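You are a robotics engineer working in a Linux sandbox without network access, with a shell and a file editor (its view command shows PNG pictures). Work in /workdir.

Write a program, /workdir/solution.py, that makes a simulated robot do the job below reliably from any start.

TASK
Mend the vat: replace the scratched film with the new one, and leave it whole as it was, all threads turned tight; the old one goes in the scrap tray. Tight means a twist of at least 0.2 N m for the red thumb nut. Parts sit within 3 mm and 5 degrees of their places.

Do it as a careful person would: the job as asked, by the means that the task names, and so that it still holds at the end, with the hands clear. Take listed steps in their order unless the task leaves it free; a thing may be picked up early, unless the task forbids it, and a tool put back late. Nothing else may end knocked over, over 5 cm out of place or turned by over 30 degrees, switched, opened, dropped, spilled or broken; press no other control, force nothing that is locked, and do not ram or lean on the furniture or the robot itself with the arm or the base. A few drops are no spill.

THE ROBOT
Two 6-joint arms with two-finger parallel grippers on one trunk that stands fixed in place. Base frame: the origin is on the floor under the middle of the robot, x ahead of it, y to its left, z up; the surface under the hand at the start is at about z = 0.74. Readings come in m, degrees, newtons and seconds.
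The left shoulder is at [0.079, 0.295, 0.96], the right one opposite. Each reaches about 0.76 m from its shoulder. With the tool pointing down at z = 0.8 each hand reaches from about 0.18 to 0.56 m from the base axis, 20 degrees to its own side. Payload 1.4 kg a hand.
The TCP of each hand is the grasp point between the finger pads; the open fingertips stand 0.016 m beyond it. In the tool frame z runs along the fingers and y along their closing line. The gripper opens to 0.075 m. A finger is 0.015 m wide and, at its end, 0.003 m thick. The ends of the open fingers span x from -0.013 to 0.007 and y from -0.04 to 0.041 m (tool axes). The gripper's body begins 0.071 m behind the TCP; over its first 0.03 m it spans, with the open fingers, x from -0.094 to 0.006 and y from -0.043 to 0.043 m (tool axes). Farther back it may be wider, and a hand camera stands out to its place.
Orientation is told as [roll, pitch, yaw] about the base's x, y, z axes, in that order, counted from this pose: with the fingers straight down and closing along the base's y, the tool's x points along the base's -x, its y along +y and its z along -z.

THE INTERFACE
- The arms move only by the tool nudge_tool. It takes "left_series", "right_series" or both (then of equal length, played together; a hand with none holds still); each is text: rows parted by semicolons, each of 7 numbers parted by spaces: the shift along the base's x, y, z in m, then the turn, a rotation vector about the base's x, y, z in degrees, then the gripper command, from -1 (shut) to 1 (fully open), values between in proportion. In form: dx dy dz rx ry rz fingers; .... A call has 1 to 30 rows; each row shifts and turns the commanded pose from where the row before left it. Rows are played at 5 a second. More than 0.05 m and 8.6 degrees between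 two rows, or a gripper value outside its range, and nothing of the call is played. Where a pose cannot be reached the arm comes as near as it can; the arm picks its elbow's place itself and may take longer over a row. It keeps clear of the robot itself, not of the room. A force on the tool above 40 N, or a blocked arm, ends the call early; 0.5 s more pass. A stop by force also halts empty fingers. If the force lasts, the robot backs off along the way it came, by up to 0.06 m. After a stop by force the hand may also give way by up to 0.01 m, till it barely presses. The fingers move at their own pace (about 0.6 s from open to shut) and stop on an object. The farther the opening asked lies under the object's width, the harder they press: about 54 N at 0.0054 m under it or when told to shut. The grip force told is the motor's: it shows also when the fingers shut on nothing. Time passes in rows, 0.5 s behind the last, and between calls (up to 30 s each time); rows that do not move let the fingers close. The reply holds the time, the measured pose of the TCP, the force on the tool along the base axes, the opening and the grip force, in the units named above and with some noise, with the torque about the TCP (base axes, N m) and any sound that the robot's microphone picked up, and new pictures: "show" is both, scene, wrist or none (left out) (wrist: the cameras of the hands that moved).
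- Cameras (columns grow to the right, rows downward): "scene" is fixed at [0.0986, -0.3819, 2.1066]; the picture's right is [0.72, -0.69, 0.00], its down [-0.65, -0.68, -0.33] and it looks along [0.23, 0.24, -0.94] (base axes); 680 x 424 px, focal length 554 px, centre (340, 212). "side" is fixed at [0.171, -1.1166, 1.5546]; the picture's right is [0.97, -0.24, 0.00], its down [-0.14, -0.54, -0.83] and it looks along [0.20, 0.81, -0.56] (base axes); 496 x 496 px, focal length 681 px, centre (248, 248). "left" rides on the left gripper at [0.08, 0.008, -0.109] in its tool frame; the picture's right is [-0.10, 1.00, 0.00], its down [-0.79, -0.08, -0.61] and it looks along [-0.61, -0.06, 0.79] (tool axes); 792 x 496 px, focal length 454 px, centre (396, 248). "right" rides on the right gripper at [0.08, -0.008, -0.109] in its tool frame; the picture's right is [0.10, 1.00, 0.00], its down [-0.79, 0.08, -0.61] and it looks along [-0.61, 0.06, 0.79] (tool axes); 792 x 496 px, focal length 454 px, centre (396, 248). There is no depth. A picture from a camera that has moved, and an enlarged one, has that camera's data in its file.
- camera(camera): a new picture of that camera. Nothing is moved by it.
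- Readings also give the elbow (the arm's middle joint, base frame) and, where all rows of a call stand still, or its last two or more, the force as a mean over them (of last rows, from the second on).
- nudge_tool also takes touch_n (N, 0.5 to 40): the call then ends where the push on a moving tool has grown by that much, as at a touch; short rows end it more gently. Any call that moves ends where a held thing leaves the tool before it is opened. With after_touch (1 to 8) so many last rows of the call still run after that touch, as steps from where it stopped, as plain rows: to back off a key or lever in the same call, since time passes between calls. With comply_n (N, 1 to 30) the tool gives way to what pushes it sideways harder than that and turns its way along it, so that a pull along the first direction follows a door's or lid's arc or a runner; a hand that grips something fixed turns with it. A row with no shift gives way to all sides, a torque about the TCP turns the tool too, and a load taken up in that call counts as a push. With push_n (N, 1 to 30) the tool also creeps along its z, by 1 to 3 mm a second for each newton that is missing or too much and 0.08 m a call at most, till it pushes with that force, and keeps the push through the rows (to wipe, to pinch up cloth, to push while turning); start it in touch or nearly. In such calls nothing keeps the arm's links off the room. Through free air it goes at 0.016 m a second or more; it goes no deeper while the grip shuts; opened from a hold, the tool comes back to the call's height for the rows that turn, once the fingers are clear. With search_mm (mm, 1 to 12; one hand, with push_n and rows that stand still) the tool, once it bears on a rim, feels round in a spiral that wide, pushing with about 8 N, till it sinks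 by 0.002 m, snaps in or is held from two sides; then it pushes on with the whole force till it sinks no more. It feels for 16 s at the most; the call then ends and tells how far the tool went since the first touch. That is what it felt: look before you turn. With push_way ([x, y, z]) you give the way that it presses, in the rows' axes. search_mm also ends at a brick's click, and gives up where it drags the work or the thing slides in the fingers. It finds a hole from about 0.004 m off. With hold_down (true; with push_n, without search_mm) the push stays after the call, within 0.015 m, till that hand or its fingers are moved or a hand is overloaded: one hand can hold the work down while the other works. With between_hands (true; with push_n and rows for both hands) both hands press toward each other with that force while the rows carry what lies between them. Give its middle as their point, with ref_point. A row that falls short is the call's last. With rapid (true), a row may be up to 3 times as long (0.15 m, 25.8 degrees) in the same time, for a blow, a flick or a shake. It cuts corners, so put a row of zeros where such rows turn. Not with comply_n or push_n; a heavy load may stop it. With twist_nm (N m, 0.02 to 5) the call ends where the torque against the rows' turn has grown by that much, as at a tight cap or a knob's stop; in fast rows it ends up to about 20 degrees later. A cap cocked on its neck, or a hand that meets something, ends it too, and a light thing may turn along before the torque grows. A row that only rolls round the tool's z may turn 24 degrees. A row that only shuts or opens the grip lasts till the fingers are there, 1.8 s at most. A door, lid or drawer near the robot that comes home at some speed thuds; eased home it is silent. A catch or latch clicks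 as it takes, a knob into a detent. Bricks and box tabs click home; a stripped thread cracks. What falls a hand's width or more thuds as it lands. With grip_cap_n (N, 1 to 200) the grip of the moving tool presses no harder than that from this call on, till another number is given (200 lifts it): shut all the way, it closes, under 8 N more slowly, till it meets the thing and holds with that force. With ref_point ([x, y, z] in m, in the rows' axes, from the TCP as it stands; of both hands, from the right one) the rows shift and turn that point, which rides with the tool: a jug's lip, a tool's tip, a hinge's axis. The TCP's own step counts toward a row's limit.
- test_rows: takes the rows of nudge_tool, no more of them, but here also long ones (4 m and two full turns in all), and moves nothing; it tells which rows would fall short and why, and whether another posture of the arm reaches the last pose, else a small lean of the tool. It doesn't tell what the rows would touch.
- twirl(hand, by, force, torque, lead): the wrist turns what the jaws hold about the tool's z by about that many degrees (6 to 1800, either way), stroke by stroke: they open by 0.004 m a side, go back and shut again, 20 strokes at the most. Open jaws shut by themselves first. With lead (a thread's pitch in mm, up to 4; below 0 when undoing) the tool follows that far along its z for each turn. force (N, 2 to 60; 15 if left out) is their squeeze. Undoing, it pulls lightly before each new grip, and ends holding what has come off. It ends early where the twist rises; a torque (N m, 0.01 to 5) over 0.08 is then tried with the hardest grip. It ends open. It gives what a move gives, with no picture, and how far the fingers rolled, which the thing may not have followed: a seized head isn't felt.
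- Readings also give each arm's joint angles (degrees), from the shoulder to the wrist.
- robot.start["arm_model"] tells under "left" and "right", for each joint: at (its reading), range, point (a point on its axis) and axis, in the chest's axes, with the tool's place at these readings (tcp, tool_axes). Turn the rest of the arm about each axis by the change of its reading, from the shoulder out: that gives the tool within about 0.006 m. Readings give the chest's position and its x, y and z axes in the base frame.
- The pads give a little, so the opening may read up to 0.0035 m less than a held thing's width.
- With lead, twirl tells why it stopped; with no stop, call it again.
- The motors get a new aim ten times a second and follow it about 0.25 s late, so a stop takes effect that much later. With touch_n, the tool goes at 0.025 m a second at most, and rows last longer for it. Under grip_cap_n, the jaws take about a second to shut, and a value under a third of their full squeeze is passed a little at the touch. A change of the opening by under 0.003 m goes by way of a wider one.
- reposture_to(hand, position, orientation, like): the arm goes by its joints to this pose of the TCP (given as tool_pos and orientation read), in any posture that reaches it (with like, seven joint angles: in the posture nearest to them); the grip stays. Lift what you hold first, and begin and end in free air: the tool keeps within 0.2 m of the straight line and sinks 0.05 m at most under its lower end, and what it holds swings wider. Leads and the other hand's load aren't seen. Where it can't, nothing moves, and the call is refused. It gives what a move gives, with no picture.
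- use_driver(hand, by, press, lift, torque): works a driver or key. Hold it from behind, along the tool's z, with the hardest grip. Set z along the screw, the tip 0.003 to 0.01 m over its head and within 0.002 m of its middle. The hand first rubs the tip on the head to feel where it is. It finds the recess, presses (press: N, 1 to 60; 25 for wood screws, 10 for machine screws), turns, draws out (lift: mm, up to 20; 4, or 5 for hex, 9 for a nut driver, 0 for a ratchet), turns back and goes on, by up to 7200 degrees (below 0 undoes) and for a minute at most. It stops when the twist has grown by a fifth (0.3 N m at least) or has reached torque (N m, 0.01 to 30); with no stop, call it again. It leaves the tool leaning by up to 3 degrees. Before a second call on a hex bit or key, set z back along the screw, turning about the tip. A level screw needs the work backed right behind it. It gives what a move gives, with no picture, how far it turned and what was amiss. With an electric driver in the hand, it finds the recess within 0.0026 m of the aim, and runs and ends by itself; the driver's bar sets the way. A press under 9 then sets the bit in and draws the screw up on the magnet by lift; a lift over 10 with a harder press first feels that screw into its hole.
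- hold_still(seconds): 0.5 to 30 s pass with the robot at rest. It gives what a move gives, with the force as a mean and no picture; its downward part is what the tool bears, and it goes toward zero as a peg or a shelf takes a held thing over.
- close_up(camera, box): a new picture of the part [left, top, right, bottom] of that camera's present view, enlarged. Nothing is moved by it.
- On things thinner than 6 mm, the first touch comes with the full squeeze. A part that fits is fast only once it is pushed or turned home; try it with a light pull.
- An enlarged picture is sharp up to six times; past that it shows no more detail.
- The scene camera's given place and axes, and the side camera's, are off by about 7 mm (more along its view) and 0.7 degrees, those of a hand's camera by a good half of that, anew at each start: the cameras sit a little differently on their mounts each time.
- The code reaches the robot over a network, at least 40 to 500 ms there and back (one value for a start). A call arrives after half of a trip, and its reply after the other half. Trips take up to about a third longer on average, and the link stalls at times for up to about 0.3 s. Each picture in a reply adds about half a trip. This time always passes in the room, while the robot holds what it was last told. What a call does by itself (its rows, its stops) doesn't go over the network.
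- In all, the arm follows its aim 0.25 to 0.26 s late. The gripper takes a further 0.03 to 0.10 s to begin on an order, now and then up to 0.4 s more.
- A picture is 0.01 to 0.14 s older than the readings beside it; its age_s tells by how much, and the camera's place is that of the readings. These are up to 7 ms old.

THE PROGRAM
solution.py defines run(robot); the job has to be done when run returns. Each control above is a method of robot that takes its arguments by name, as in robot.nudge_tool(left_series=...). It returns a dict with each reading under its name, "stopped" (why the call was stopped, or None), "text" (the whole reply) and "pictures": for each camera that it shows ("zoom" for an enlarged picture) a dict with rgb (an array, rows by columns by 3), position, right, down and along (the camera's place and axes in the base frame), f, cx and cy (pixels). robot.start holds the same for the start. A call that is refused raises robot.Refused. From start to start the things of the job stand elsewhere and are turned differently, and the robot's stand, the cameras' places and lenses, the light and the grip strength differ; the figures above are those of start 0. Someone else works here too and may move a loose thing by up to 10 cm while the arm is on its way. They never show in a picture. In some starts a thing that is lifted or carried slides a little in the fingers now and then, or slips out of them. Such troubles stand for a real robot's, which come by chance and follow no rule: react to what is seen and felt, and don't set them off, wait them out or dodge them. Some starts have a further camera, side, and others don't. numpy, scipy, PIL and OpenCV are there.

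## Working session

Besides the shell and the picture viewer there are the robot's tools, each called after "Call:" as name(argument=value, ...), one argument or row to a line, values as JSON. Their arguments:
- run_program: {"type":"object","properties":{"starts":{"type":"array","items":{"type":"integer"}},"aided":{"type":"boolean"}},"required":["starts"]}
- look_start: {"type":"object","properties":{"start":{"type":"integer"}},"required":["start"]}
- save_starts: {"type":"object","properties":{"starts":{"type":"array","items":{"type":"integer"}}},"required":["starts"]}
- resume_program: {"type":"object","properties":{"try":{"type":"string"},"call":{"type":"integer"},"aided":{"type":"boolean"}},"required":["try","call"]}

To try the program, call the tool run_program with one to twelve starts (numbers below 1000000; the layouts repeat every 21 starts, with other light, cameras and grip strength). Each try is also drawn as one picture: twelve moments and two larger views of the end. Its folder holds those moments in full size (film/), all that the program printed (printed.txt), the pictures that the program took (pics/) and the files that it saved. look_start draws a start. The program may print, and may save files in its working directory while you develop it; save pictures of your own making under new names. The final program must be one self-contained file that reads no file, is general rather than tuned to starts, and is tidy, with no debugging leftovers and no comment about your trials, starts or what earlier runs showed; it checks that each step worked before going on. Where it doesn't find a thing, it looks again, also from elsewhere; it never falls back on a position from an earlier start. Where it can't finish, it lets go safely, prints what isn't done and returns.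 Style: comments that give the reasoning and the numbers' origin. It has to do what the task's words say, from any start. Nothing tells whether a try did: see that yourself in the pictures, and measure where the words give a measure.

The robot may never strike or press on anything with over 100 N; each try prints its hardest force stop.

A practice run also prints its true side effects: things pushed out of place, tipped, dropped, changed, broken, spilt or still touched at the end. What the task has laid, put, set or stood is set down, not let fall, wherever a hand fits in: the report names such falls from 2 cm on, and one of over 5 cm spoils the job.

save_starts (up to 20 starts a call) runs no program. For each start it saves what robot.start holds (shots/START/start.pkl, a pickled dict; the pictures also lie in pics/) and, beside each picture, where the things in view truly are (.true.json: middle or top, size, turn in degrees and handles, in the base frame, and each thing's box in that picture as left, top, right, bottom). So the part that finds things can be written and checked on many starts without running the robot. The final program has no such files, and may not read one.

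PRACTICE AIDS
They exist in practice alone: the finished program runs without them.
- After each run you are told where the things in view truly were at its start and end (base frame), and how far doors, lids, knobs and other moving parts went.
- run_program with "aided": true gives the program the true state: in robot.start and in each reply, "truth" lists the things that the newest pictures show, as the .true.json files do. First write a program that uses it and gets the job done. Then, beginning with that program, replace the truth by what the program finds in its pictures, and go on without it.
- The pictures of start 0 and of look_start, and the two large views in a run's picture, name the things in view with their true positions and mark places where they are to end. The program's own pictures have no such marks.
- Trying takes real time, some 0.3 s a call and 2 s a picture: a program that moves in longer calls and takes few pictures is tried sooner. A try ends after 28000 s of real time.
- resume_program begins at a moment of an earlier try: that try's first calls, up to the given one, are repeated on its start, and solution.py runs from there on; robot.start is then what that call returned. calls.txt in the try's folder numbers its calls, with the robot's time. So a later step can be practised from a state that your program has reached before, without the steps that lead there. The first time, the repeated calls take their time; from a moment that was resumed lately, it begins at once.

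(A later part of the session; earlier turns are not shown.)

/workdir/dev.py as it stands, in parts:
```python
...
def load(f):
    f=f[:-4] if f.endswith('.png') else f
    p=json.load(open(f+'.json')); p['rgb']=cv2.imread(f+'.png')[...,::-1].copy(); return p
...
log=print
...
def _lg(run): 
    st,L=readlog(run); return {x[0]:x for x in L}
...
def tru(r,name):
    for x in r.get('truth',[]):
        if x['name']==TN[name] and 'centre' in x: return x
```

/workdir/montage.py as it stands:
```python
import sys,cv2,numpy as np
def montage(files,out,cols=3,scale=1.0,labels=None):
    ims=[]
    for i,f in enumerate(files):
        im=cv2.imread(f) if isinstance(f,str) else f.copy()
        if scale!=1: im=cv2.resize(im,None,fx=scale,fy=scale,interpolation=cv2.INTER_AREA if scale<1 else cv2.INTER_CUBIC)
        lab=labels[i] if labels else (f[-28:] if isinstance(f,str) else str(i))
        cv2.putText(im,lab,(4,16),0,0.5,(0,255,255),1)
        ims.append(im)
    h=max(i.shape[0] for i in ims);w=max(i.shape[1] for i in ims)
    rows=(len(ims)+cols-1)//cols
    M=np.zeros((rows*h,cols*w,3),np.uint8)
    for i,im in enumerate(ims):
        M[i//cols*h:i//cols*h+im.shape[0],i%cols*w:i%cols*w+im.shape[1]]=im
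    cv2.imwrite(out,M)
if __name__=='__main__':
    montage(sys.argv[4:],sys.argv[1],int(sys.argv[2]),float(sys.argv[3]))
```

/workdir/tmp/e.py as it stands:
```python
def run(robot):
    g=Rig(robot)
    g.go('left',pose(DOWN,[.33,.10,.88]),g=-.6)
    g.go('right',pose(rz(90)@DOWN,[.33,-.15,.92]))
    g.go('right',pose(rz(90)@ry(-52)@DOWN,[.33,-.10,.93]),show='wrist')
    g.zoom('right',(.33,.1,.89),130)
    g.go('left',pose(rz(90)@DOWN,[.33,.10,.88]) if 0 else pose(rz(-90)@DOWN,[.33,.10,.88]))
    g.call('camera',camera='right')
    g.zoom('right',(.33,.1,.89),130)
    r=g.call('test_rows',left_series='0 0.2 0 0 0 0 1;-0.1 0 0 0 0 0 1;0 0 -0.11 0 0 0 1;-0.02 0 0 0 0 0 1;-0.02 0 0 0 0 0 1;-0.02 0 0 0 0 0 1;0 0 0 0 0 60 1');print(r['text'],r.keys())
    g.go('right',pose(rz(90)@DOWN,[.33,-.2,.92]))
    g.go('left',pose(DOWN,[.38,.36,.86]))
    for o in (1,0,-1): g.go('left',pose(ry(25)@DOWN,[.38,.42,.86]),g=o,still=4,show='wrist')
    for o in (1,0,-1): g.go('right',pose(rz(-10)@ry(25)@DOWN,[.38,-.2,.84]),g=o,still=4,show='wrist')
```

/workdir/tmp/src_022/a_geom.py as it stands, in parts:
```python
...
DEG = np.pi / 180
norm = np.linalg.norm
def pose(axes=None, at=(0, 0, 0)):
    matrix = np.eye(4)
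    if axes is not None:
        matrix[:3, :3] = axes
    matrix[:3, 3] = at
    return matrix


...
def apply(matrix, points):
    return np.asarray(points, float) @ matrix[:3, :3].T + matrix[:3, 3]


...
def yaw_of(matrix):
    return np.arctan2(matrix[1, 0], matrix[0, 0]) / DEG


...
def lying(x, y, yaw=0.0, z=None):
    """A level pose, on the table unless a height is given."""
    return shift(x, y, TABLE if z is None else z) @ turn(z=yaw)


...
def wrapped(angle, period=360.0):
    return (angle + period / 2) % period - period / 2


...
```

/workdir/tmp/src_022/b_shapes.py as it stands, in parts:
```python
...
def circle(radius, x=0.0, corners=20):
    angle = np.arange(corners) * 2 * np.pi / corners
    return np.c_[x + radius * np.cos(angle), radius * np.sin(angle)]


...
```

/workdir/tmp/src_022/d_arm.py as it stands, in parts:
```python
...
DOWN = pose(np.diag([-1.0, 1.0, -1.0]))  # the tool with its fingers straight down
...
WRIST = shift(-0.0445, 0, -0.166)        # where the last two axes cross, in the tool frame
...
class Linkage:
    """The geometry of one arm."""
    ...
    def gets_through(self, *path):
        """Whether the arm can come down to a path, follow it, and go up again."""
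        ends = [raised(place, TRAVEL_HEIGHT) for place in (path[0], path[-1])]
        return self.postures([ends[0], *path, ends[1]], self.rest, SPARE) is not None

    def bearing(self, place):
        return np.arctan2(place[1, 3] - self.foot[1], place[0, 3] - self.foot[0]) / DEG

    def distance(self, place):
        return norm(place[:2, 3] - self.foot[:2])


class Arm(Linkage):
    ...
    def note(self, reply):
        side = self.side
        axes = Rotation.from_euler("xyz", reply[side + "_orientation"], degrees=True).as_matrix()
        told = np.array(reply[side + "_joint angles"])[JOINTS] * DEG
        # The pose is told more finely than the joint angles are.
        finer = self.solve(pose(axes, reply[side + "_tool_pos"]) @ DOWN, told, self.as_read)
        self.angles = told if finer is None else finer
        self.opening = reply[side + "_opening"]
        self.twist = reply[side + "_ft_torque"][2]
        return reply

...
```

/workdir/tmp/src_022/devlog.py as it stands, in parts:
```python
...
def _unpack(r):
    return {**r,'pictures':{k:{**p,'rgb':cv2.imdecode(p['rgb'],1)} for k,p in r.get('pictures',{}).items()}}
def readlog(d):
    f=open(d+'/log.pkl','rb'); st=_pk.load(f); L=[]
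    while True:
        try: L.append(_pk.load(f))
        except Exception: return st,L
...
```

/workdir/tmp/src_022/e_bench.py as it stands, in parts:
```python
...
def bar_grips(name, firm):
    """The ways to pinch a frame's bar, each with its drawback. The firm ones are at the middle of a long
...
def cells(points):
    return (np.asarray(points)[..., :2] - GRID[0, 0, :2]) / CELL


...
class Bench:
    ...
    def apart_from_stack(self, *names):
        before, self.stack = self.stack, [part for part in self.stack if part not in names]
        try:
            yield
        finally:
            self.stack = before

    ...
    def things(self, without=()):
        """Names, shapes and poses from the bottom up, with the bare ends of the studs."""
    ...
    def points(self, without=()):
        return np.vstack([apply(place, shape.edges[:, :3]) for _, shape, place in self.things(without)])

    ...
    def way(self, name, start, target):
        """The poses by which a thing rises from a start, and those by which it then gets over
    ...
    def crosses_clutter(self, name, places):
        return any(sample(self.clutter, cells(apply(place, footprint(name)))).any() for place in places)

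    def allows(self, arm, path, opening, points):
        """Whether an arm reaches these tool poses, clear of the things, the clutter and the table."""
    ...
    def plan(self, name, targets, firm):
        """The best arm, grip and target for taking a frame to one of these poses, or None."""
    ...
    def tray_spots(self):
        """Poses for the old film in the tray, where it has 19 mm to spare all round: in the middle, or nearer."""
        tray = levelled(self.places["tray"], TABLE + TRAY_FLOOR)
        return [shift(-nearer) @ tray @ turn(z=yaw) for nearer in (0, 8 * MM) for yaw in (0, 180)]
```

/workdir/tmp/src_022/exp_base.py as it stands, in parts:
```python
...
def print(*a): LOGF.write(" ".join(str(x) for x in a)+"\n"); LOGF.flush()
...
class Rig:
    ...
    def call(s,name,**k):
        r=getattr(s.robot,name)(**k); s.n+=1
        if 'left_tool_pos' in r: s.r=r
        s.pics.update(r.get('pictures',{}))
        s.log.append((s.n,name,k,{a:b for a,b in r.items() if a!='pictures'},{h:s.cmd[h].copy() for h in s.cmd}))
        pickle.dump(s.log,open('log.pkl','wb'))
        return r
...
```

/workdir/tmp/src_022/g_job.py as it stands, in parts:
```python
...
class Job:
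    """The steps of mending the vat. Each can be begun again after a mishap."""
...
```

```bash
cd /workdir && cat src/f_eyes.py; cat src/a_geom.py
```

```text
# ----------------------------------------------------------------------------
# Looking: the scene camera tells roughly where things are, the hand cameras exactly.
# ----------------------------------------------------------------------------

FOUND = 0.45     # a right pose has 0.5 to 0.85 of its edges in the picture, a wrong one about 0.3
EXPECTED = 0.27  # less will do just where a thing was thought: if it is gone, 0.2 at most show there
FAR_REACHES = (24, 15, 9, 5, 3, 2, 2)

# In a partial view, height and tilt trade off against position. So a thing that is known to
# lie flat is held to that firmly: all points of an edge err alike, and would outvote it.
FLAT = slack_of(10, 0.15, 0.04, 4)
ANY_WAY = slack_of(15, 20, 12, 10)

# Views of the vat for measuring an arm: fingertips short of it and over the table, swing, lean.
VIEWS = ((0.09, 0.145, 0, 20), (0.05, 0.10, 65, 5), (0.09, 0.11, 0, 30), (0.05, 0.10, -65, 5))


def best_of(fits):
    return max(fits, key=lambda fit: fit.merit)


def tumbles(name):
    """The ways in which a thing may have come to rest after a fall, over a spot of the table."""
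    if name in NUTS:
        ways = [turn(), turn(x=180), *(turn(z=yaw) @ turn(y=90) for yaw in range(0, 360, 30))]
        return [shift(z=NUT_RADIUS) @ way @ shift(z=-NUT_HEIGHT / 2) for way in ways]
    return [shift()] + [shift(z=0.03) @ turn(roll, pitch) for roll in (0, 15, -15, 30, -30) for pitch in (0, 13, -13)]


class Eyes:
    """Keeps the bench up to date from pictures."""

    def __init__(self, robot, bench):
        self.robot, self.bench = robot, bench
        self.first = Picture(robot.start["pictures"]["scene"])

    # --- By the scene camera

    def overview(self):
        return Picture(self.robot.camera(camera="scene")["pictures"]["scene"])

    def survey(self, *names):
        """With the arms out of the way, check where these things are, and seek those that are gone."""
        for name in names:
            withdraw(*self.bench.arms)
            if name in self.bench.places and self.confirm(name, self.bench.places[name]):
                continue
            if not any(self.confirm(name, place) for place in self.candidates(name)):
                self.seek_by_hand(name)

    def confirm(self, name, place):
        """Whether an enlarged scene picture shows a thing at about this pose."""
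        reach = SHAPES[name].half + 0.03
        pixels = self.first.pixels(apply(place, box_corners((*-reach, 0), (*reach, 0.06))))
        box = np.clip([pixels.min(0), pixels.max(0)], 0, self.first.size).astype(int)
        if (box[1] - box[0]).min() < 16:
            return False
        picture = Picture(self.robot.close_up(camera="scene", box=box.ravel().tolist())["pictures"]["zoom"])
        # The camera's distance is told only roughly, so the fit may slide along the view, and is then put back.
        slack = slack_of(15, 3 if name in NUTS else 15, 0.7, 5)
        fit = best_of(find(picture, *self.bench.scene(name, place), slack, 0.02, [yaw], keep=1)
                      for yaw in turns_of(name, 4, 4))
        middle = fit.place[:3, 3] + (0, 0, SHAPES[name].height)
        fit.place[:3, 3] += picture.on_level(picture.pixels(middle), place[2, 3] + SHAPES[name].height) - middle
        log('   dz', round((middle[2] - place[2, 3] - SHAPES[name].height) * 1000))
        log('confirm', self.robot.n, name, round(fit.merit, 2), fit.count, fit.place[:3, 3] * 1000, round(yaw_of(fit.place), 1), round(tilt_of(fit.place), 1))
        if fit.merit > FOUND:
            self.bench.note(name, slid(place, fit.place))
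        return fit.merit > FOUND

    def candidates(self, name):
        """The three likeliest poses of a thing that lies flat anywhere on the table."""
        picture, places = self.overview(), self.bench.places
        yaw = yaw_of(places.get(name, places.get("base", turn(z=-90))))
        scene, group = self.without_twin(name, lying(0.45, 0.05, yaw))
        fits = [refine(picture, moved(scene, group, place), group, slack_of(15, 0.1, 0.1, 8), (7, 4, 2, 2))
                for place in search(picture, scene, group, 0.45, turns_of(name, 90), 10)]
        found = [levelled(fit.place) for fit in sorted(fits, key=lambda fit: -fit.merit)]
        return [place for i, place in enumerate(found) if all(apart(place, better) > 0.015 for better in found[:i])][:3]

    def without_twin(self, name, place):
        """A scene for seeking a thing, in which what could be taken for it is masked out."""
        company = self.bench.company(name)
        with self.bench.supposing(name, place):
            twins = [other for other in self.bench.places if other not in company
                     and (other.split()[-1] == name.split()[-1] or (name in NUTS and other == "tray"))]
            return [(SHAPES[part], self.bench.places[part]) for part in company + twins], list(range(len(company)))

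    # --- By the hands' cameras

    def look_at(self, arm, place, short, height, swing, lean):
        """A picture of a place from about this view, as far as reach and clutter allow."""
        for share, nearer in itertools.product((1, 0.5), (0, 0.02, -0.02, 0.04, -0.04, 0.07, -0.07, 0.1, 0.15, 0.2)):
            spot = (lying(*place[:2, 3], arm.bearing(place)) @ shift(-nearer) @ turn(z=share * swing)
                    @ tool_at((-short, 0, height), 0, lean))
            if (self.bench.allows(arm, [spot], OPEN, np.zeros((0, 3)))
                    and arm.can_follow(arm.route(shift(-8 * MM) @ spot, 25))):
                arm.travel(spot, OPEN)
                return arm.look()
        raise Trouble(f"the {arm.side} hand gets no view of {place[:2, 3].round(2)}")

    def glance(self, name):
        """Measure a thing with the nearer hand's camera. Gives the picture."""
        place = self.bench.places[name]
        arm, other = sorted(self.bench.arms, key=lambda arm: arm.distance(place))
        other.withdraw()
        picture = self.look_at(arm, place, 0.12, 0.16, 0, 10)
        self.see(picture, name)
        return picture

    def seek_by_hand(self, name):
        """Look for a thing where it was last, where the scene camera suggests, and then all over the table."""
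        last = self.bench.places.get(name)
        spots = self.candidates(name)
        if last is not None:
            spots = [spot for spot in spots[:1] if apart(spot, last) < 0.1] + [levelled(last)] + spots
        spots += [lying(x, y, yaw_of(spots[0])) for x in (0.3, 0.45, 0.6) for y in (0.4, 0.2, 0, -0.2, -0.4)]
        for spot in spots:
            arm, other = sorted(self.bench.arms, key=lambda arm: abs(arm.distance(spot) - 0.4))
            other.withdraw()
            with contextlib.suppress(Trouble):
                self.bench.note(name, self.inspect(arm, name, spot))
                return
        raise Trouble(f"the {name} is nowhere to be seen")

    def inspect(self, arm, name, spot):
        """Find a thing that lies any way up near a spot: roughly from high up, then from two sides."""
        def tumbled(picture, around, distance, most):
            fits = [find(picture, *self.without_twin(name, levelled(around) @ way), ANY_WAY, distance,
                         turns_of(name, most), keep=2) for way in tumbles(name)]
            return sorted((fit for fit in fits if -0.02 < lowest(name, fit.place) - TABLE < 0.08),
                          key=lambda fit: -fit.merit * min(1, fit.count / 150))

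        rough = tumbled(self.look_at(arm, spot, 0.04, 0.19, 0, 5), spot, 0.12, 60)
        log('rough', self.robot.n, name, [(round(f.merit, 2), f.count, (f.place[:3, 3] * 1000).round(), round(tilt_of(f.place))) for f in rough[:1]])
        if not rough or rough[0].merit < EXPECTED:
            raise Lost(name)
        pictures = [self.look_at(arm, rough[0].place, 0.03, 0.1 if name in NUTS else 0.15, swing, 8) for swing in (35, -35)]
        pairs = [(fit, refine(second, *self.bench.scene(name, fit.place), 4 * fit.spread + slack_of(1, 1, 0.3, 0.3)))
                 for first, second in (pictures, pictures[::-1]) for fit in tumbled(first, rough[0].place, 0.04, 10)[:5]]
        fit = best_of([Fit(spot)] + [Fit(then.place, (fit.support + then.support) / 2, (fit.count + then.count) / 2)
                                     for fit, then in pairs])
        log('inspect', self.robot.n, name, round(fit.merit, 2), fit.count, fit.place[:3, 3] * 1000, round(yaw_of(fit.place)), round(tilt_of(fit.place)))
        snap(pictures[1], *self.bench.scene(name, fit.place), fit.place, self.robot.n, 'inspect ' + name)
        if fit.merit < FOUND:
            raise Lost(name)
        if tilt_of(fit.place) > (12 if name in NUTS else 1.5):
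            return fit.place
        return levelled(fit.place, None if fit.place[2, 3] < TABLE + 3 * MM else fit.place[2, 3])

    def see(self, picture, name):
        """Measure a thing in a hand camera's picture. Tells how far it was from where it was thought."""
        name = self.bench.company(name)[0]
        place = self.bench.places[name]
        flat = tilt_of(place) < 0.1
        scene, group = self.bench.scene(name, place)
        slack = FLAT if flat else slack_of(5, 1, 0.5, 3)
        fit = best_of([refine(picture, scene, group, slack, FAR_REACHES[1:]), find(picture, scene, group, slack, 0.025, keep=2)])
        if fit.merit < FOUND:  # perhaps the arm errs by more than usual here
            loose = refine(picture, moved(scene, group, fit.place), group, slack_of(5, 3, 0.7, 2), FAR_REACHES[1:])
            log('   loose', round(fit.merit, 2), round(loose.merit, 2), difference(loose.place, fit.place) * U6)
            fit = loose if loose.merit > max(FOUND, fit.merit + 0.15) else fit
        log('see', self.robot.n, name, round(fit.merit, 2), fit.count, difference(fit.place, place) * U6)
        snap(picture, scene, group, fit.place, self.robot.n, name)
        if fit.merit < (EXPECTED if apart(fit.place, place) < 8 * MM else FOUND):
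            raise Lost(name)
        self.bench.note(name, slid(place, fit.place) if flat else fit.place)
        return apart(fit.place, place)

    def see_part(self, picture, name, place, slack):
        """Measure one part of the stack by itself."""
        with self.bench.apart_from_stack(name):
            scene, group = self.bench.scene(name, place)
        fit = best_of(refine(picture, scene, group, slack, FAR_REACHES[first:]) for first in (0, 3))
        log('part', self.robot.n, name, round(fit.merit, 2), fit.count, as_step(inverse(place) @ fit.place) * U6)
        snap(picture, scene, group, fit.place, self.robot.n, name + ' part')
        if fit.merit < EXPECTED:
            raise Lost(name)
        return fit.place

    def see_load(self, arm):
        """Measure how the carried thing sits in the fingers, as it may have slid. Gives the picture."""
        picture = arm.look()

        def fitted(load, slack, reaches):
            return refine(picture, *self.bench.scene(arm.held, arm.place @ load), slack, reaches)

        slack = slack_of(2, 0.5, 0.2, 0.1) if arm.held in NUTS else slack_of(3, 1, 2, 1.5)
        kept = best_of(fitted(arm.load, slack, FAR_REACHES[first:]) for first in (1, 3))
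        slipped = best_of(fitted(shift(along) @ turn(y=swing) @ arm.load, slack_of(4, 3, 5, 1.5), FAR_REACHES)
                          for along in (0, 7 * MM, -7 * MM) for swing in (0, 7, -7, 16, -16))
        fit = slipped if slipped.merit > max(FOUND, kept.merit + 0.1) else kept
        log('load', self.robot.n, arm.held, round(kept.merit, 2), round(slipped.merit, 2), fit.count, as_step(inverse(arm.place @ arm.load) @ fit.place) * U6)
        snap(picture, *self.bench.scene(arm.held, arm.place @ arm.load), fit.place, self.robot.n, arm.held + ' load')
        if fit.merit > EXPECTED:
            arm.load = inverse(arm.place) @ fit.place
        self.bench.note(arm.held, arm.place @ arm.load)
        return picture

    def calibrate(self, arm, level):
        """Fit an arm's errors so that the vat stays put in views from several sides, and lies
        where the scene camera has it. Level says that it is known to stand flat on the table."""
        self.survey("base")
        vat, views = levelled(self.bench.places["base"]), []
        for view in VIEWS:
            picture = self.look_at(arm, vat, *view)
            arm.measure_mount(picture)
            # At first the arm may err by centimetres in height and by degrees in tilt.
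            doubts = [] if views else [shift(z=0.02), shift(z=-0.02), turn(x=6), turn(x=-6), turn(y=6), turn(y=-6)]
            fit = best_of(find(picture, *self.bench.scene("base", vat @ doubt), slack_of(20, 20, 6, 6), 0.07, (-6, 0, 6))
                          for doubt in (shift(), *doubts))
            log('view', self.robot.n, round(fit.merit, 2), fit.count, difference(fit.place, vat) * U6)
            snap(picture, *self.bench.scene("base", vat), fit.place, self.robot.n, 'view')
            if fit.merit < FOUND:
                raise Trouble("the vat is not where it was")
            views.append((arm.angles, inverse(picture.place) @ fit.place))
            misfit = arm.fit_errors([(angles, arm.mount @ seen) for angles, seen in views], vat,
                                    scatter(1, 0.2, 0.1, 0.4) if level else scatter(1, 4, 3, 0.4))
        seen = arm.place @ arm.mount @ views[-1][1]
        log('calib', arm.side, round(misfit, 1), 'tilt', round(tilt_of(seen), 1), arm.errors[:12] / DEG, arm.errors[12:18] * U6, arm.errors[18:] * 1000)
        self.survey("base")
        if misfit > 3 or apart(self.bench.places["base"], vat) > 5 * MM:
            raise Trouble("the vat moved while it was being measured")
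        # With one end up on a frame the vat would tilt by 2.4 degrees at least.
        self.bench.note("base", levelled(seen) if tilt_of(seen) < 1.5 else seen)


import contextlib
import functools
import itertools

import cv2
import numpy as np
from scipy.spatial.transform import Rotation

# ----------------------------------------------------------------------------
# Poses are 4 x 4 matrices; lengths are metres, named angles degrees.
# ----------------------------------------------------------------------------

MM = 0.001
DEG = np.pi / 180
norm = np.linalg.norm


def pose(axes=None, at=(0, 0, 0)):
    matrix = np.eye(4)
    if axes is not None:
        matrix[:3, :3] = axes
    matrix[:3, 3] = at
    return matrix


def shift(x=0.0, y=0.0, z=0.0):
    return pose(at=(x, y, z))


def turn(x=0.0, y=0.0, z=0.0):
    return stepped(np.array([0, 0, 0, x, y, z]) * DEG)


def stepped(step):
    """The pose made by a shift and a rotation vector (six numbers)."""
    return pose(cv2.Rodrigues(np.asarray(step[3:], float))[0], step[:3])


def rotation_vector(axes):
    return cv2.Rodrigues(np.ascontiguousarray(axes[:3, :3]))[0].ravel()


def as_step(matrix):
    return np.r_[matrix[:3, 3], rotation_vector(matrix)]


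def inverse(matrix):
    return pose(matrix[:3, :3].T, -matrix[:3, :3].T @ matrix[:3, 3])


def difference(goal, start):
    """Shift and rotation vector from one pose to another, in base axes."""
    return np.r_[goal[:3, 3] - start[:3, 3], rotation_vector(goal[:3, :3] @ start[:3, :3].T)]


def advanced(start, step):
    """The counterpart of difference()."""
    return pose(stepped(step)[:3, :3] @ start[:3, :3], start[:3, 3] + step[:3])


def apply(matrix, points):
    return np.asarray(points, float) @ matrix[:3, :3].T + matrix[:3, 3]


def from_axes(x_axis, y_axis, z_axis, at):
    return pose(Rotation.from_matrix(np.c_[x_axis, y_axis, z_axis]).as_matrix(), at)


def yaw_of(matrix):
    return np.arctan2(matrix[1, 0], matrix[0, 0]) / DEG


def tilt_of(matrix):
    return np.arccos(np.clip(matrix[2, 2], -1, 1)) / DEG


def lying(x, y, yaw=0.0, z=None):
    """A level pose, on the table unless a height is given."""
    return shift(x, y, TABLE if z is None else z) @ turn(z=yaw)


def levelled(matrix, z=None):
    return lying(matrix[0, 3], matrix[1, 3], yaw_of(matrix), z)


def slid(matrix, goal):
    """A pose moved level to where another one is, keeping its own height and tilt."""
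    return advanced(matrix, difference(goal, matrix) * (1, 1, 0, 0, 0, 1))


def raised(matrix, z):
    """A pose moved straight up to a height, unless it is higher already."""
    return shift(z=max(0.0, z - matrix[2, 3])) @ matrix


def apart(first, second):
    """The level distance between two poses."""
    return norm(first[:2, 3] - second[:2, 3])


def line(start, goal, stride, swing=7.0):
    """Poses from one to another, at most a stride and a swing (degrees) apart."""
    step = difference(goal, start)
    count = int(np.ceil(max(norm(step[:3]) / stride, norm(step[3:]) / (swing * DEG), 1e-6)))
    return [advanced(start, step * (number + 1) / count) for number in range(count)]


def lines(start, goals, stride, swing=7.0):
    return [place for ends in zip([start, *goals], goals) for place in line(*ends, stride, swing)]


def wrapped(angle, period=360.0):
    return (angle + period / 2) % period - period / 2


def ramp(value, low, high):
    return np.clip((value - low) / (high - low), 0, 1)
```

```bash
cd /workdir && cat > tmp/turns2.py <<'E'
exec(open('/workdir/dev.py').read())
for s in sys.argv[2:]:
    d=f'/workdir/runs/{sys.argv[1]}_start{s}'
    L=_lg(d); lines=open(d+'/out.txt').read().split('\n')
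    st={}
    for l in lines:
        if l.startswith('== STEP'): st[' '.join(l.split('call')[0].split()[3:])]=int(l.split('call')[1].split()[0])
    for side,k in (('left',-1),('right',1)):
        tot=0; prev=None; zs=[]; mx=0
        for n in range(st[f'start the {side} nut'],max(L)+1):
            r=L[n][3]; b=tru(r,'wall')
            if not b: continue
            a=np.radians(b['yaw']); p=np.array(b['centre'][:2])+k*.102*np.array([np.cos(a),np.sin(a)])
            N=[x for x in r['truth'] if 'nut' in x['name'] and norm(np.array(x['centre'][:2])-p)<.004 and x['centre'][2]<.8165]
            if not N: continue
            y=N[0]['yaw']-b['yaw']
            if prev is not None:
                dd=(y-prev+300)%360-300; tot+=dd; mx=min(mx,tot)
                if abs(dd)>20: zs.append('%.2f:%d'%(-tot/360,round(N[0]['centre'][2]*1000)-800))
            else: zs.append('0:%d'%(round(N[0]['centre'][2]*1000)-800))
            prev=y
        print(s,side,'%.3f'%(-mx/360),*zs[:14])
E
python3 tmp/turns2.py 024 9 15 19 8 | cut -c1-200; grep -E "TROUBLE|nut at" runs/024_start15/out.txt runs/024_start19/out.txt runs/024_start9/out.txt| head -20
```

```text
9 left 6.006 0:11 0.55:11 1.11:10 1.67:10 2.22:9 2.77:9 3.33:8 3.88:8 4.44:7 4.99:6 5.56:6 5.75:6
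9 right 6.008 0:16 0.56:11 1.11:10 1.66:10 2.22:9 2.77:9 3.33:8 3.88:8 4.44:7 4.99:6 5.54:6 5.75:6
15 left 6.003 0:12 0.55:11 1.11:10 1.66:10 2.22:9 2.77:9 3.33:8 3.88:8 4.43:7 4.99:6 5.55:6 5.75:6
15 right 6.122 0:15 0.56:11 1.11:10 1.66:10 2.22:9 2.77:9 3.33:8 3.88:8 4.44:7 4.99:7 5.55:6 5.75:6
19 left 6.064 0:15 0.56:11 1.11:10 1.67:10 2.22:9 2.77:9 3.33:8 3.88:8 4.44:7 4.99:6 5.56:6 5.75:6
19 right 6.006 0:16 0.55:11 1.11:10 1.66:10 2.21:9 2.77:9 3.32:8 3.88:8 4.43:7 4.99:6 5.54:6 5.75:6
8 left 6.006 0:15 0.56:11 1.11:10 1.66:10 2.21:9 2.77:9 3.32:8 3.88:8 4.43:7 4.98:6 5.55:6 5.75:6
8 right 6.556 0:11 0.55:11 1.11:10 1.66:10 2.22:9 2.77:9 3.33:8 3.88:8 4.43:7 4.99:6 5.54:6 5.74:6
runs/024_start15/out.txt:nut at [-0.12 0.3 5.83]
runs/024_start15/out.txt:nut at [-0.09 -0.66 9.03]
runs/024_start19/out.txt:TROUBLE put on the sealing ring stopped in row 10 (left hand): the held thing left the tool; the commanded pose is now the measured one
runs/024_start19/out.txt:TROUBLE start the left nut the left nut is not where it should be
runs/024_start19/out.txt:nut at [-1.78 0.84 8.36]
runs/024_start19/out.txt:nut at [-0.73 1.84 6.02]
runs/024_start9/out.txt:nut at [-1.12 0.11 5.06]
runs/024_start9/out.txt:nut at [-0.67 0.16 5.03]
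```

```bash
cd /workdir && sed -n '/STEP 8/,$p' runs/022_start70/out.txt | cut -c1-330 | head -50; sed -n '/STEP 8/,$p' runs/022_start47/out.txt | cut -c1-200 | sed -n '14,30p'
```

```text
== STEP 8 take off the sealing ring call 250 t 546.4 real 1560
see 256 base 0.8 319 [-0.18 -1.3 0.24 -0.01 -0.01 0.13]
settle 2 [-0.31 -0.17 -0.7 0.09 0.16 0.03] trim [ 0. -0.11 0. 0. 0. 0. ]
261 571.3 l took ring miss [-0.3 0. -0.6 0.1 0.2 0. ] F [0.3, -0.6, -0.6] tz 0.01 o 0.0112
262 574.7 l moved ring miss [ 0.2 -0.8 -0.6 0. -0.1 -0.1] F [-1.0, 1.5, -0.7] tz 0.03 o 0.0112
263 580.3 l moved ring miss [-1.5 0.3 -0.6 -0. 0.1 -0.1] F [0.1, -0.7, -1.5] tz -0.03 o 0.0112
load 265 ring 0.75 0.77 223 [-0.51 -0.23 0.06 -0.25 -0.22 -0.09]
266 587.7 l moved ring miss [-0.7 1.6 3. 0.5 0.1 0. ] F [0.2, 1.6, 3.3] tz 0.01 o 0.0112
see 271 ring 0.66 316 [-0.45 1.51 0.31 -0.01 -0.02 0.17]
== STEP 9 put the old film in the tray call 271 t 593.6 real 1615
!! 272 nudge_tool ["stopped:stopped in row 10 (left hand): the arm was blocked (arm near the robot's body); the commanded pose is now the measured one", 'stops so far:1', "stopped in row 10 (left hand):the arm was blocked (arm near the robot's body); the commanded pose is now the measured one"]
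!! 273 nudge_tool ["left hand out of reach, approached as far as the arm can:row 3 (row 3: the arm would meet the robot's body; short by 0.018 m and 5.0 degrees)", 'stops so far:1']
!! 274 reposture_to ['stops so far:1']
TROUBLE put the old film in the tray left hand out of reach, approached as far as the arm can
!! 275 nudge_tool ["left hand out of reach, approached as far as the arm can:row 2 (row 2: the arm would meet the robot's body; short by 0.02 m and 6.0 degrees)", 'stops so far:1']
!! 276 reposture_to ['stops so far:1']
!! 277 nudge_tool ["left hand out of reach, approached as far as the arm can:row 2 (row 2: the arm would meet the robot's body; short by 0.021 m and 6.0 degrees)", 'stops so far:1']
!! 278 reposture_to ['stops so far:1']
TROUBLE put the old film in the tray left hand out of reach, approached as far as the arm can
!! 279 nudge_tool ["left hand out of reach, approached as far as the arm can:row 2 (row 2: the arm would meet the robot's body; short by 0.018 m and 5.0 degrees)", 'stops so far:1']
!! 280 reposture_to ['stops so far:1']
!! 281 nudge_tool ["left hand out of reach, approached as far as the arm can:row 2 (row 2: the arm would meet the robot's body; short by 0.02 m and 6.0 degrees)", 'stops so far:1']
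!! 282 reposture_to ['stops so far:1']
TROUBLE put the old film in the tray left hand out of reach, approached as far as the arm can
!! 283 nudge_tool ["left hand out of reach, approached as far as the arm can:row 2 (row 2: the arm would meet the robot's body; short by 0.02 m and 6.0 degrees)", 'stops so far:1']
!! 284 reposture_to ['stops so far:1']
!! 285 nudge_tool ["left hand out of reach, approached as far as the arm can:row 2 (row 2: the arm would meet the robot's body; short by 0.02 m and 6.0 degrees)", 'stops so far:1']
!! 286 reposture_to ['stops so far:1']
TROUBLE put the old film in the tray left hand out of reach, approached as far as the arm can
!! 287 nudge_tool ["left hand out of reach, approached as far as the arm can:row 2 (row 2: the arm would meet the robot's body; short by 0.02 m and 6.0 degrees)", 'stops so far:1']
!! 288 reposture_to ['stops so far:1']
!! 289 nudge_tool ["left hand out of reach, approached as far as the arm can:row 2 (row 2: the arm would meet the robot's body; short by 0.02 m and 6.0 degrees)", 'stops so far:1']
!! 290 reposture_to ['stops so far:1']
TROUBLE put the old film in the tray left hand out of reach, approached as far as the arm can
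!! 291 nudge_tool ["left hand out of reach, approached as far as the arm can:row 2 (row 2: the arm would meet the robot's body; short by 0.021 m and 6.0 degrees)", 'stops so far:1']
!! 292 reposture_to ['stops so far:1']
!! 293 nudge_tool ["left hand out of reach, approached as far as the arm can:row 2 (row 2: the arm would meet the robot's body; short by 0.021 m and 6.0 degrees)", 'stops so far:1']
!! 294 reposture_to ['stops so far:1']
TROUBLE put the old film in the tray left hand out of reach, approached as far as the arm can
Traceback (most recent call last): File "solution.py", line 2079, in run job=Job(Logged(robot)); job.run() ~~~~~~~^^ File "solution.py", line 1506, in run if not self.persist(title, *step): ~~~~~~~~~~~~^^^^^^^^^^^^^^ File "solution.py", line 1517, in persist self.let_go() ~~~~~~~~~~~^^ File "solution.py", line 1539, in let_go wi
TROUBLE put the old film in the tray no grip takes the old film to its place
dz 4
confirm 281 base 0.82 732 [451.19 88.23 740. ] -90.0 0.3
dz 5
confirm 282 ring 0.91 560 [599.61 149.71 740. ] -90.1 0.4
dz 2
confirm 283 wall 0.92 479 [495.16 360.57 740. ] -60.1 0.1
dz 0
confirm 284 left nut 0.6 191 [330.51 152.21 740. ] -89.0 0.2
dz 1
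confirm 285 right nut 0.57 192 [449.69 -74.48 740.01] 89.8 0.1
dz -4
confirm 286 tray 0.8 348 [ 667.16 -117.36 740. ] -23.4 0.6
dz -4
confirm 287 tray 0.8 348 [ 667.09 -117.35 740. ] -23.4 0.6
see 291 tray 0.56 290 [ 3.91 -1.42 -0.09 -0.02 0. 0.13]
TROUBLE put the old film in the tray no grip takes the old film to its place
```

View /workdir/runs/022_start70/film.png

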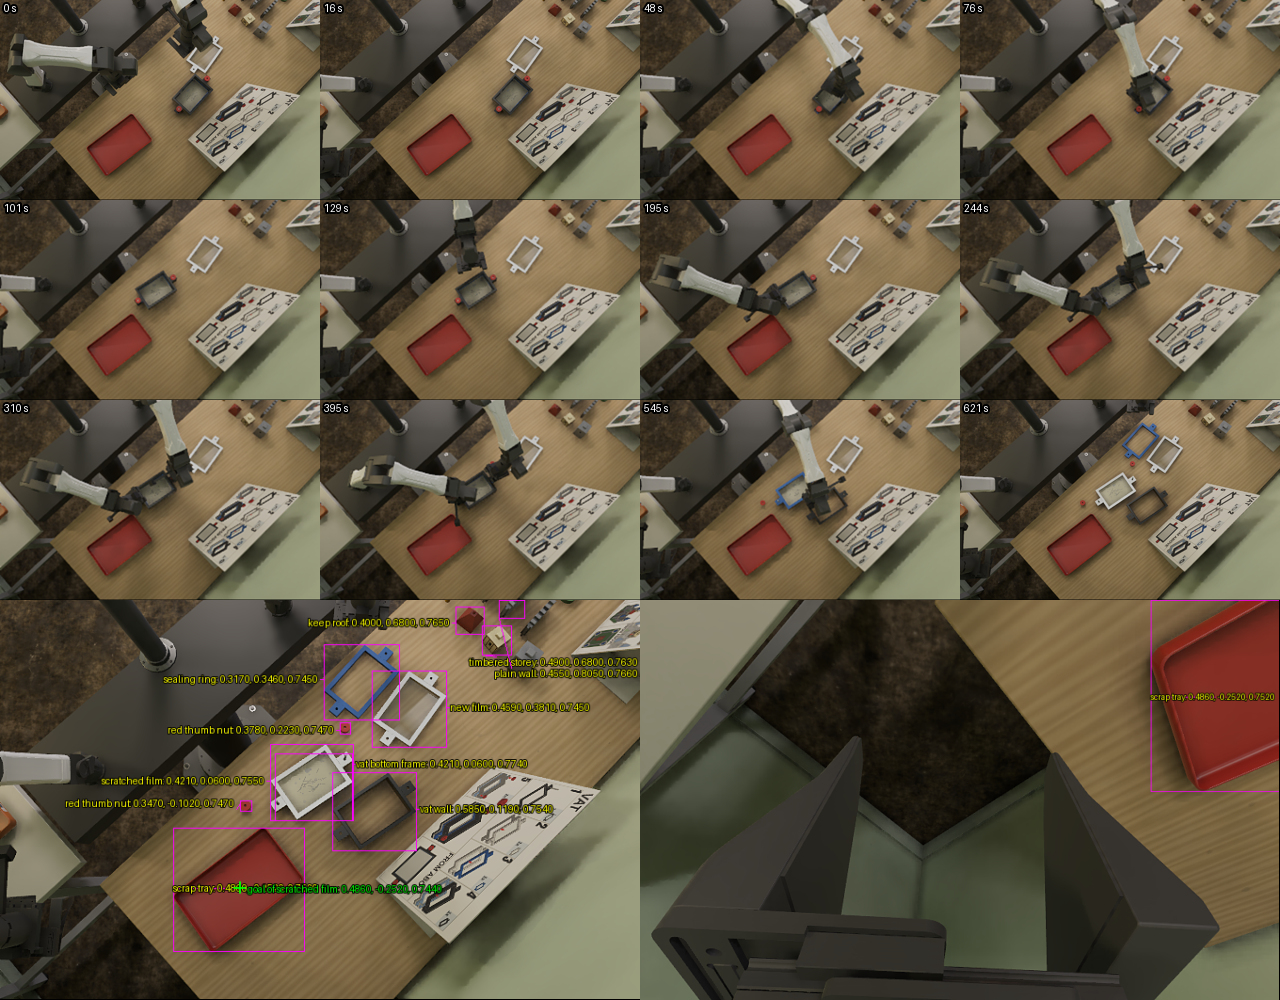

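```bash
cd /workdir && cat > tmp/a.py <<'E'
exec(open('/workdir/dev.py').read())
L=_lg('/workdir/runs/022_start70')
for n in (270,272,273,274,275,293):
    r=L[n][3]; print(n,L[n][1],r['left_tool_pos'],r['left_orientation'],r['left_joint angles'],r['left_elbow'],r['left_wrist_force'])
print(L[272][2]['left_series'].replace(';','\n')[:1100])
st,_=readlog('/workdir/runs/022_start70'); a=Linkage(st,'left'); print(a.limits/DEG, a.foot)
# the smallest wrist radii ever reached without complaint
R=[]
for d in glob.glob('/workdir/runs/02[12]_start*'):
    for n,x in _lg(d).items():
        r=x[3]
        for side in('left','right'):
            if side+'_series' in x[2] and x[1]=='nudge_tool':
                T=pose(Rotation.from_euler('xyz',r[side+'_orientation'],degrees=True).as_matrix(),r[side+'_tool_pos'])@DOWN
                w=(T@WRIST)[:3,3]; R.append((round(w[0],3),round(np.hypot(w[0]-.06,abs(w[1])-.3),3),d[-2:],n,side,r[side+'_tool_pos'],r[side+'_orientation']))
for x in sorted(R,key=lambda x:x[1])[:60:3]: print(x)
E
python3 tmp/a.py | head -70
```

```text
270 hold_still [0.2621, 0.3414, 0.8085] [1.5, -0.5, -82.6] [0.4, 0.0, 0.0, 147.7, 30.8, 89.7, -82.1] [0.08, 0.3, 1.2242] [-0.7, 0.1, -0.4]
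272 nudge_tool [0.2131, 0.4392, 0.8539] [1.4, -0.4, -52.3] [-30.2, -7.8, 0.0, 141.9, 44.5, 89.8, -82.5] [0.046, 0.292, 1.222] [0.4, 0.0, 0.1]
273 nudge_tool [0.2008, 0.4515, 0.8541] [1.3, -0.3, -47.6] [-35.0, -7.8, 0.0, 141.8, 44.6, 89.9, -82.6] [0.0471, 0.2909, 1.222] [1.3, -0.2, 0.0]
274 reposture_to [0.2011, 0.4514, 0.854] [1.4, -0.3, -47.6] [-35.0, -7.8, 0.0, 141.8, 44.6, 89.9, -82.6] [0.0471, 0.2909, 1.222] [-0.1, -1.1, -0.6]
275 nudge_tool [0.201, 0.4514, 0.854] [1.4, -0.3, -47.6] [-35.0, -7.8, 0.0, 141.8, 44.6, 89.9, -82.6] [0.0471, 0.2909, 1.222] [-0.1, 0.6, 0.6]
293 nudge_tool [0.2009, 0.4516, 0.854] [1.4, -0.3, -47.6] [-35.1, -7.8, 0.0, 141.8, 44.6, 89.9, -82.6] [0.0471, 0.2909, 1.222] [-1.3, -0.3, -0.3]
0.002752 0.000354 0.018209 0.000676 -0.580670 -0.024442 -0.336842
-0.000273 0.000119 0.015480 0.001351 0.017068 0.000508 -0.336842
-0.000250 0.000126 0.015467 0.001166 0.014556 0.000033 -0.336842
-0.007730 0.020450 -0.002975 -0.032483 0.601463 5.973368 1.000000
-0.007236 0.019409 0.000010 0.000574 -0.001290 5.771719 1.000000
-0.009154 0.018581 0.000001 -0.000012 0.000058 5.770382 1.000000
-0.010976 0.017567 0.000001 -0.000016 0.000060 5.770379 1.000000
-0.012687 0.016374 0.000000 -0.000022 0.000063 5.770375 1.000000
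-0.014269 0.015016 0.000000 -0.000028 0.000065 5.770371 1.000000
-0.015706 0.013505 0.000000 -0.000034 0.000066 5.770367 1.000000
-0.016984 0.011857 0.000000 -0.000041 0.000066 5.770364 1.000000
0.006241 0.003775 0.008430 -0.443557 0.096113 6.028476 1.000000
0.005367 0.003542 0.008391 -0.156665 -0.028736 5.965177 1.000000
0.005624 0.003151 0.008368 -0.157494 -0.024412 5.962947 1.000000
0.005886 0.002804 0.008335 -0.158347 -0.020115 5.962954 1.000000
0.006156 0.002499 0.008294 -0.159201 -0.015818 5.962958 1.000000
0.006428 0.002236 0.008243 -0.160054 -0.011520 5.962959 1.0
[[-145.  -85.   18.  -85.    5. -115.]
 [ 170.  115.  172.   85.  175.  115.]] [0.06 0.3  0.92]
(np.float64(0.206), np.float64(0.194), '59', 303, 'right', [0.2075, -0.1742, 0.9169], [-0.7, -15.0, 36.7])
(np.float64(0.247), np.float64(0.197), '50', 313, 'left', [0.2349, 0.3159, 0.7796], [5.4, -0.3, 94.3])
(np.float64(0.248), np.float64(0.198), '50', 316, 'left', [0.2373, 0.3169, 0.7571], [4.8, -0.4, 94.2])
(np.float64(0.249), np.float64(0.199), '50', 318, 'left', [0.2384, 0.3184, 0.8391], [4.8, -0.4, 94.5])
(np.float64(0.255), np.float64(0.201), '62', 343, 'left', [0.2579, 0.2547, 0.7601], [1.1, -13.5, -84.6])
(np.float64(0.255), np.float64(0.202), '62', 342, 'left', [0.2581, 0.255, 0.76], [1.1, -13.5, -84.6])
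(np.float64(0.264), np.float64(0.204), '70', 266, 'left', [0.2614, 0.3406, 0.7577], [1.1, -0.6, -82.9])
(np.float64(0.236), np.float64(0.204), '70', 272, 'left', [0.2131, 0.4392, 0.8539], [1.4, -0.4, -52.3])
(np.float64(0.228), np.float64(0.204), '70', 277, 'left', [0.2011, 0.4513, 0.854], [1.4, -0.3, -47.6])
(np.float64(0.227), np.float64(0.204), '70', 283, 'left', [0.2009, 0.4516, 0.854], [1.4, -0.3, -47.6])
(np.float64(0.227), np.float64(0.204), '70', 289, 'left', [0.2009, 0.4516, 0.854], [1.4, -0.3, -47.6])
(np.float64(0.261), np.float64(0.209), '58', 281, 'right', [0.2461, -0.2503, 0.9136], [-0.5, -9.4, 20.2])
(np.float64(0.254), np.float64(0.211), '74', 438, 'left', [0.2554, 0.3403, 0.7567], [0.8, -0.1, 95.3])
(np.float64(0.262), np.float64(0.212), '79', 284, 'right', [0.2466, -0.2409, 0.915], [-0.7, -9.6, 16.0])
(np.float64(0.265), np.float64(0.213), '75', 280, 'right', [0.2499, -0.2348, 0.9145], [4.0, -10.8, 15.0])
(np.float64(0.247), np.float64(0.216), '55', 283, 'left', [0.2186, 0.4435, 0.7593], [0.8, -0.1, -47.5])
(np.float64(0.261), np.float64(0.216), '61', 337, 'left', [0.2512, 0.3381, 0.7575], [3.7, -1.3, 91.1])
(np.float64(0.248), np.float64(0.217), '55', 278, 'left', [0.2189, 0.442, 0.8395], [0.3, -0.1, -47.9])
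(np.float64(0.26), np.float64(0.218), '61', 303, 'right', [0.2461, -0.2235, 0.9132], [-1.9, -9.5, 16.5])
(np.float64(0.246), np.float64(0.224), '48', 22, 'left', [0.2852, 0.1549, 0.8666], [1.4, -29.9, -34.3])
```

```bash
cd /workdir && cat > tmp/ck.py <<'E'
exec(open('/workdir/dev.py').read())
class FakeR:
    class Refused(Exception): pass
    n=0
    def test_rows(s,**k): return {}
def ckjob(run,step):
    d='/workdir/runs/'+run; ck=pickle.load(open(d+'/ck%02d.pkl'%step,'rb')); r=FakeR(); r.start=_unpack(pickle.load(open(d+'/log.pkl','rb')))
    job=Job(r)
    for a,v in zip(job.arms,ck['arms']): vars(a).update(v)
    vars(job.bench).update(ck['bench']); vars(job).update(ck['job']); return job
def mapimg(b,out='/workdir/tmp/m.png',extra=()):
    im=np.dstack([b.table*90+b.clutter*100]*3).astype('uint8'); im=cv2.resize(im,None,fx=3,fy=3,interpolation=0)
    for n,sh,p in b.things()+list(extra):
        for u in cells(apply(p,sh.edges[:,:3])): cv2.circle(im,tuple((u*3+1).astype(int)),1,(0,255,0),-1)
    cv2.imwrite(out,np.ascontiguousarray(im.transpose(1,0,2)[::-1,::-1]))
E
cat > tmp/a.py <<'E'
exec(open('/workdir/tmp/ck.py').read())
job=ckjob('022_start47',9); b=job.bench; b.places['tray']=lying(.671,-.1188,-23.3)
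mapimg(b)
name='old film'
with b.apart_from_stack(name):
    start=b.places[name]; pts=b.points([name])
    for ti,t in enumerate(b.tray_spots()):
        rise,across=b.way(name,start,t); print('target',ti,round(yaw_of(t)),'clutter',b.crosses_clutter(name,across[1:]))
        for arm in job.arms:
            for gi,(dr,g) in enumerate(bar_grips(name,False)):
                ok=[arm.gets_through(p@g) for p in (start,t)]; al=[b.allows(arm,[p@g],.026,pts) for p in (start,t)]
                if ok[1] or arm.distance(t@g@WRIST)<.56: print('  ',arm.side,gi,round(dr,1),ok,al,[round(arm.distance(p@g@WRIST),3) for p in(start,t)],[round(wrapped(yaw_of(p@g@DOWN)-arm.bearing(p@g@WRIST))) for p in (start,t)])
    print(b.plan(name,b.tray_spots(),False) is not None)
E
python3 tmp/a.py | head -60; grep -c "fall short" runs/022_start47/out.txt; grep -E "move vat|tray" runs/022_start47/out.txt | head -5
```

```text
mount left 0.73 [-1.54 -0.49  5.48  0.03 -0.45  0.09]
mount right 0.53 [-1.24  1.44  0.75  0.17 -0.27 -0.27]
target 0 -23 clutter False
   right 13 4.2 [False, True] [False, True] [np.float64(0.568), np.float64(0.534)] [-55, 50]
   right 14 4.8 [False, True] [False, True] [np.float64(0.547), np.float64(0.511)] [-58, 53]
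target 1 157 clutter False
   right 8 4.2 [False, True] [False, True] [np.float64(0.551), np.float64(0.534)] [146, 50]
   right 9 4.8 [False, True] [False, True] [np.float64(0.582), np.float64(0.511)] [148, 53]
target 2 -23 clutter False
   right 12 1.5 [False, False] [False, False] [np.float64(0.553), np.float64(0.555)] [-142, -39]
   right 13 4.2 [False, True] [False, True] [np.float64(0.568), np.float64(0.527)] [-55, 50]
   right 14 4.8 [False, True] [False, True] [np.float64(0.547), np.float64(0.503)] [-58, 53]
target 3 157 clutter False
   right 7 1.5 [False, False] [False, False] [np.float64(0.557), np.float64(0.555)] [53, -39]
   right 8 4.2 [False, True] [False, True] [np.float64(0.551), np.float64(0.527)] [146, 50]
   right 9 4.8 [False, True] [False, True] [np.float64(0.582), np.float64(0.503)] [148, 53]
False
0
confirm 9 tray 0.8 347 [ 667.1 -117.27 740. ] -23.4 0.6
move vat left [450. 90.] -90.0
== STEP 9 put the old film in the tray call 271 t 592.0 real 1555
confirm 274 tray 0.8 348 [ 667.1 -117.35 740. ] -23.4 0.6
see 278 tray 0.55 288 [ 4.97 -0.91 -0.19 -0.01 0.03 0.15]
```

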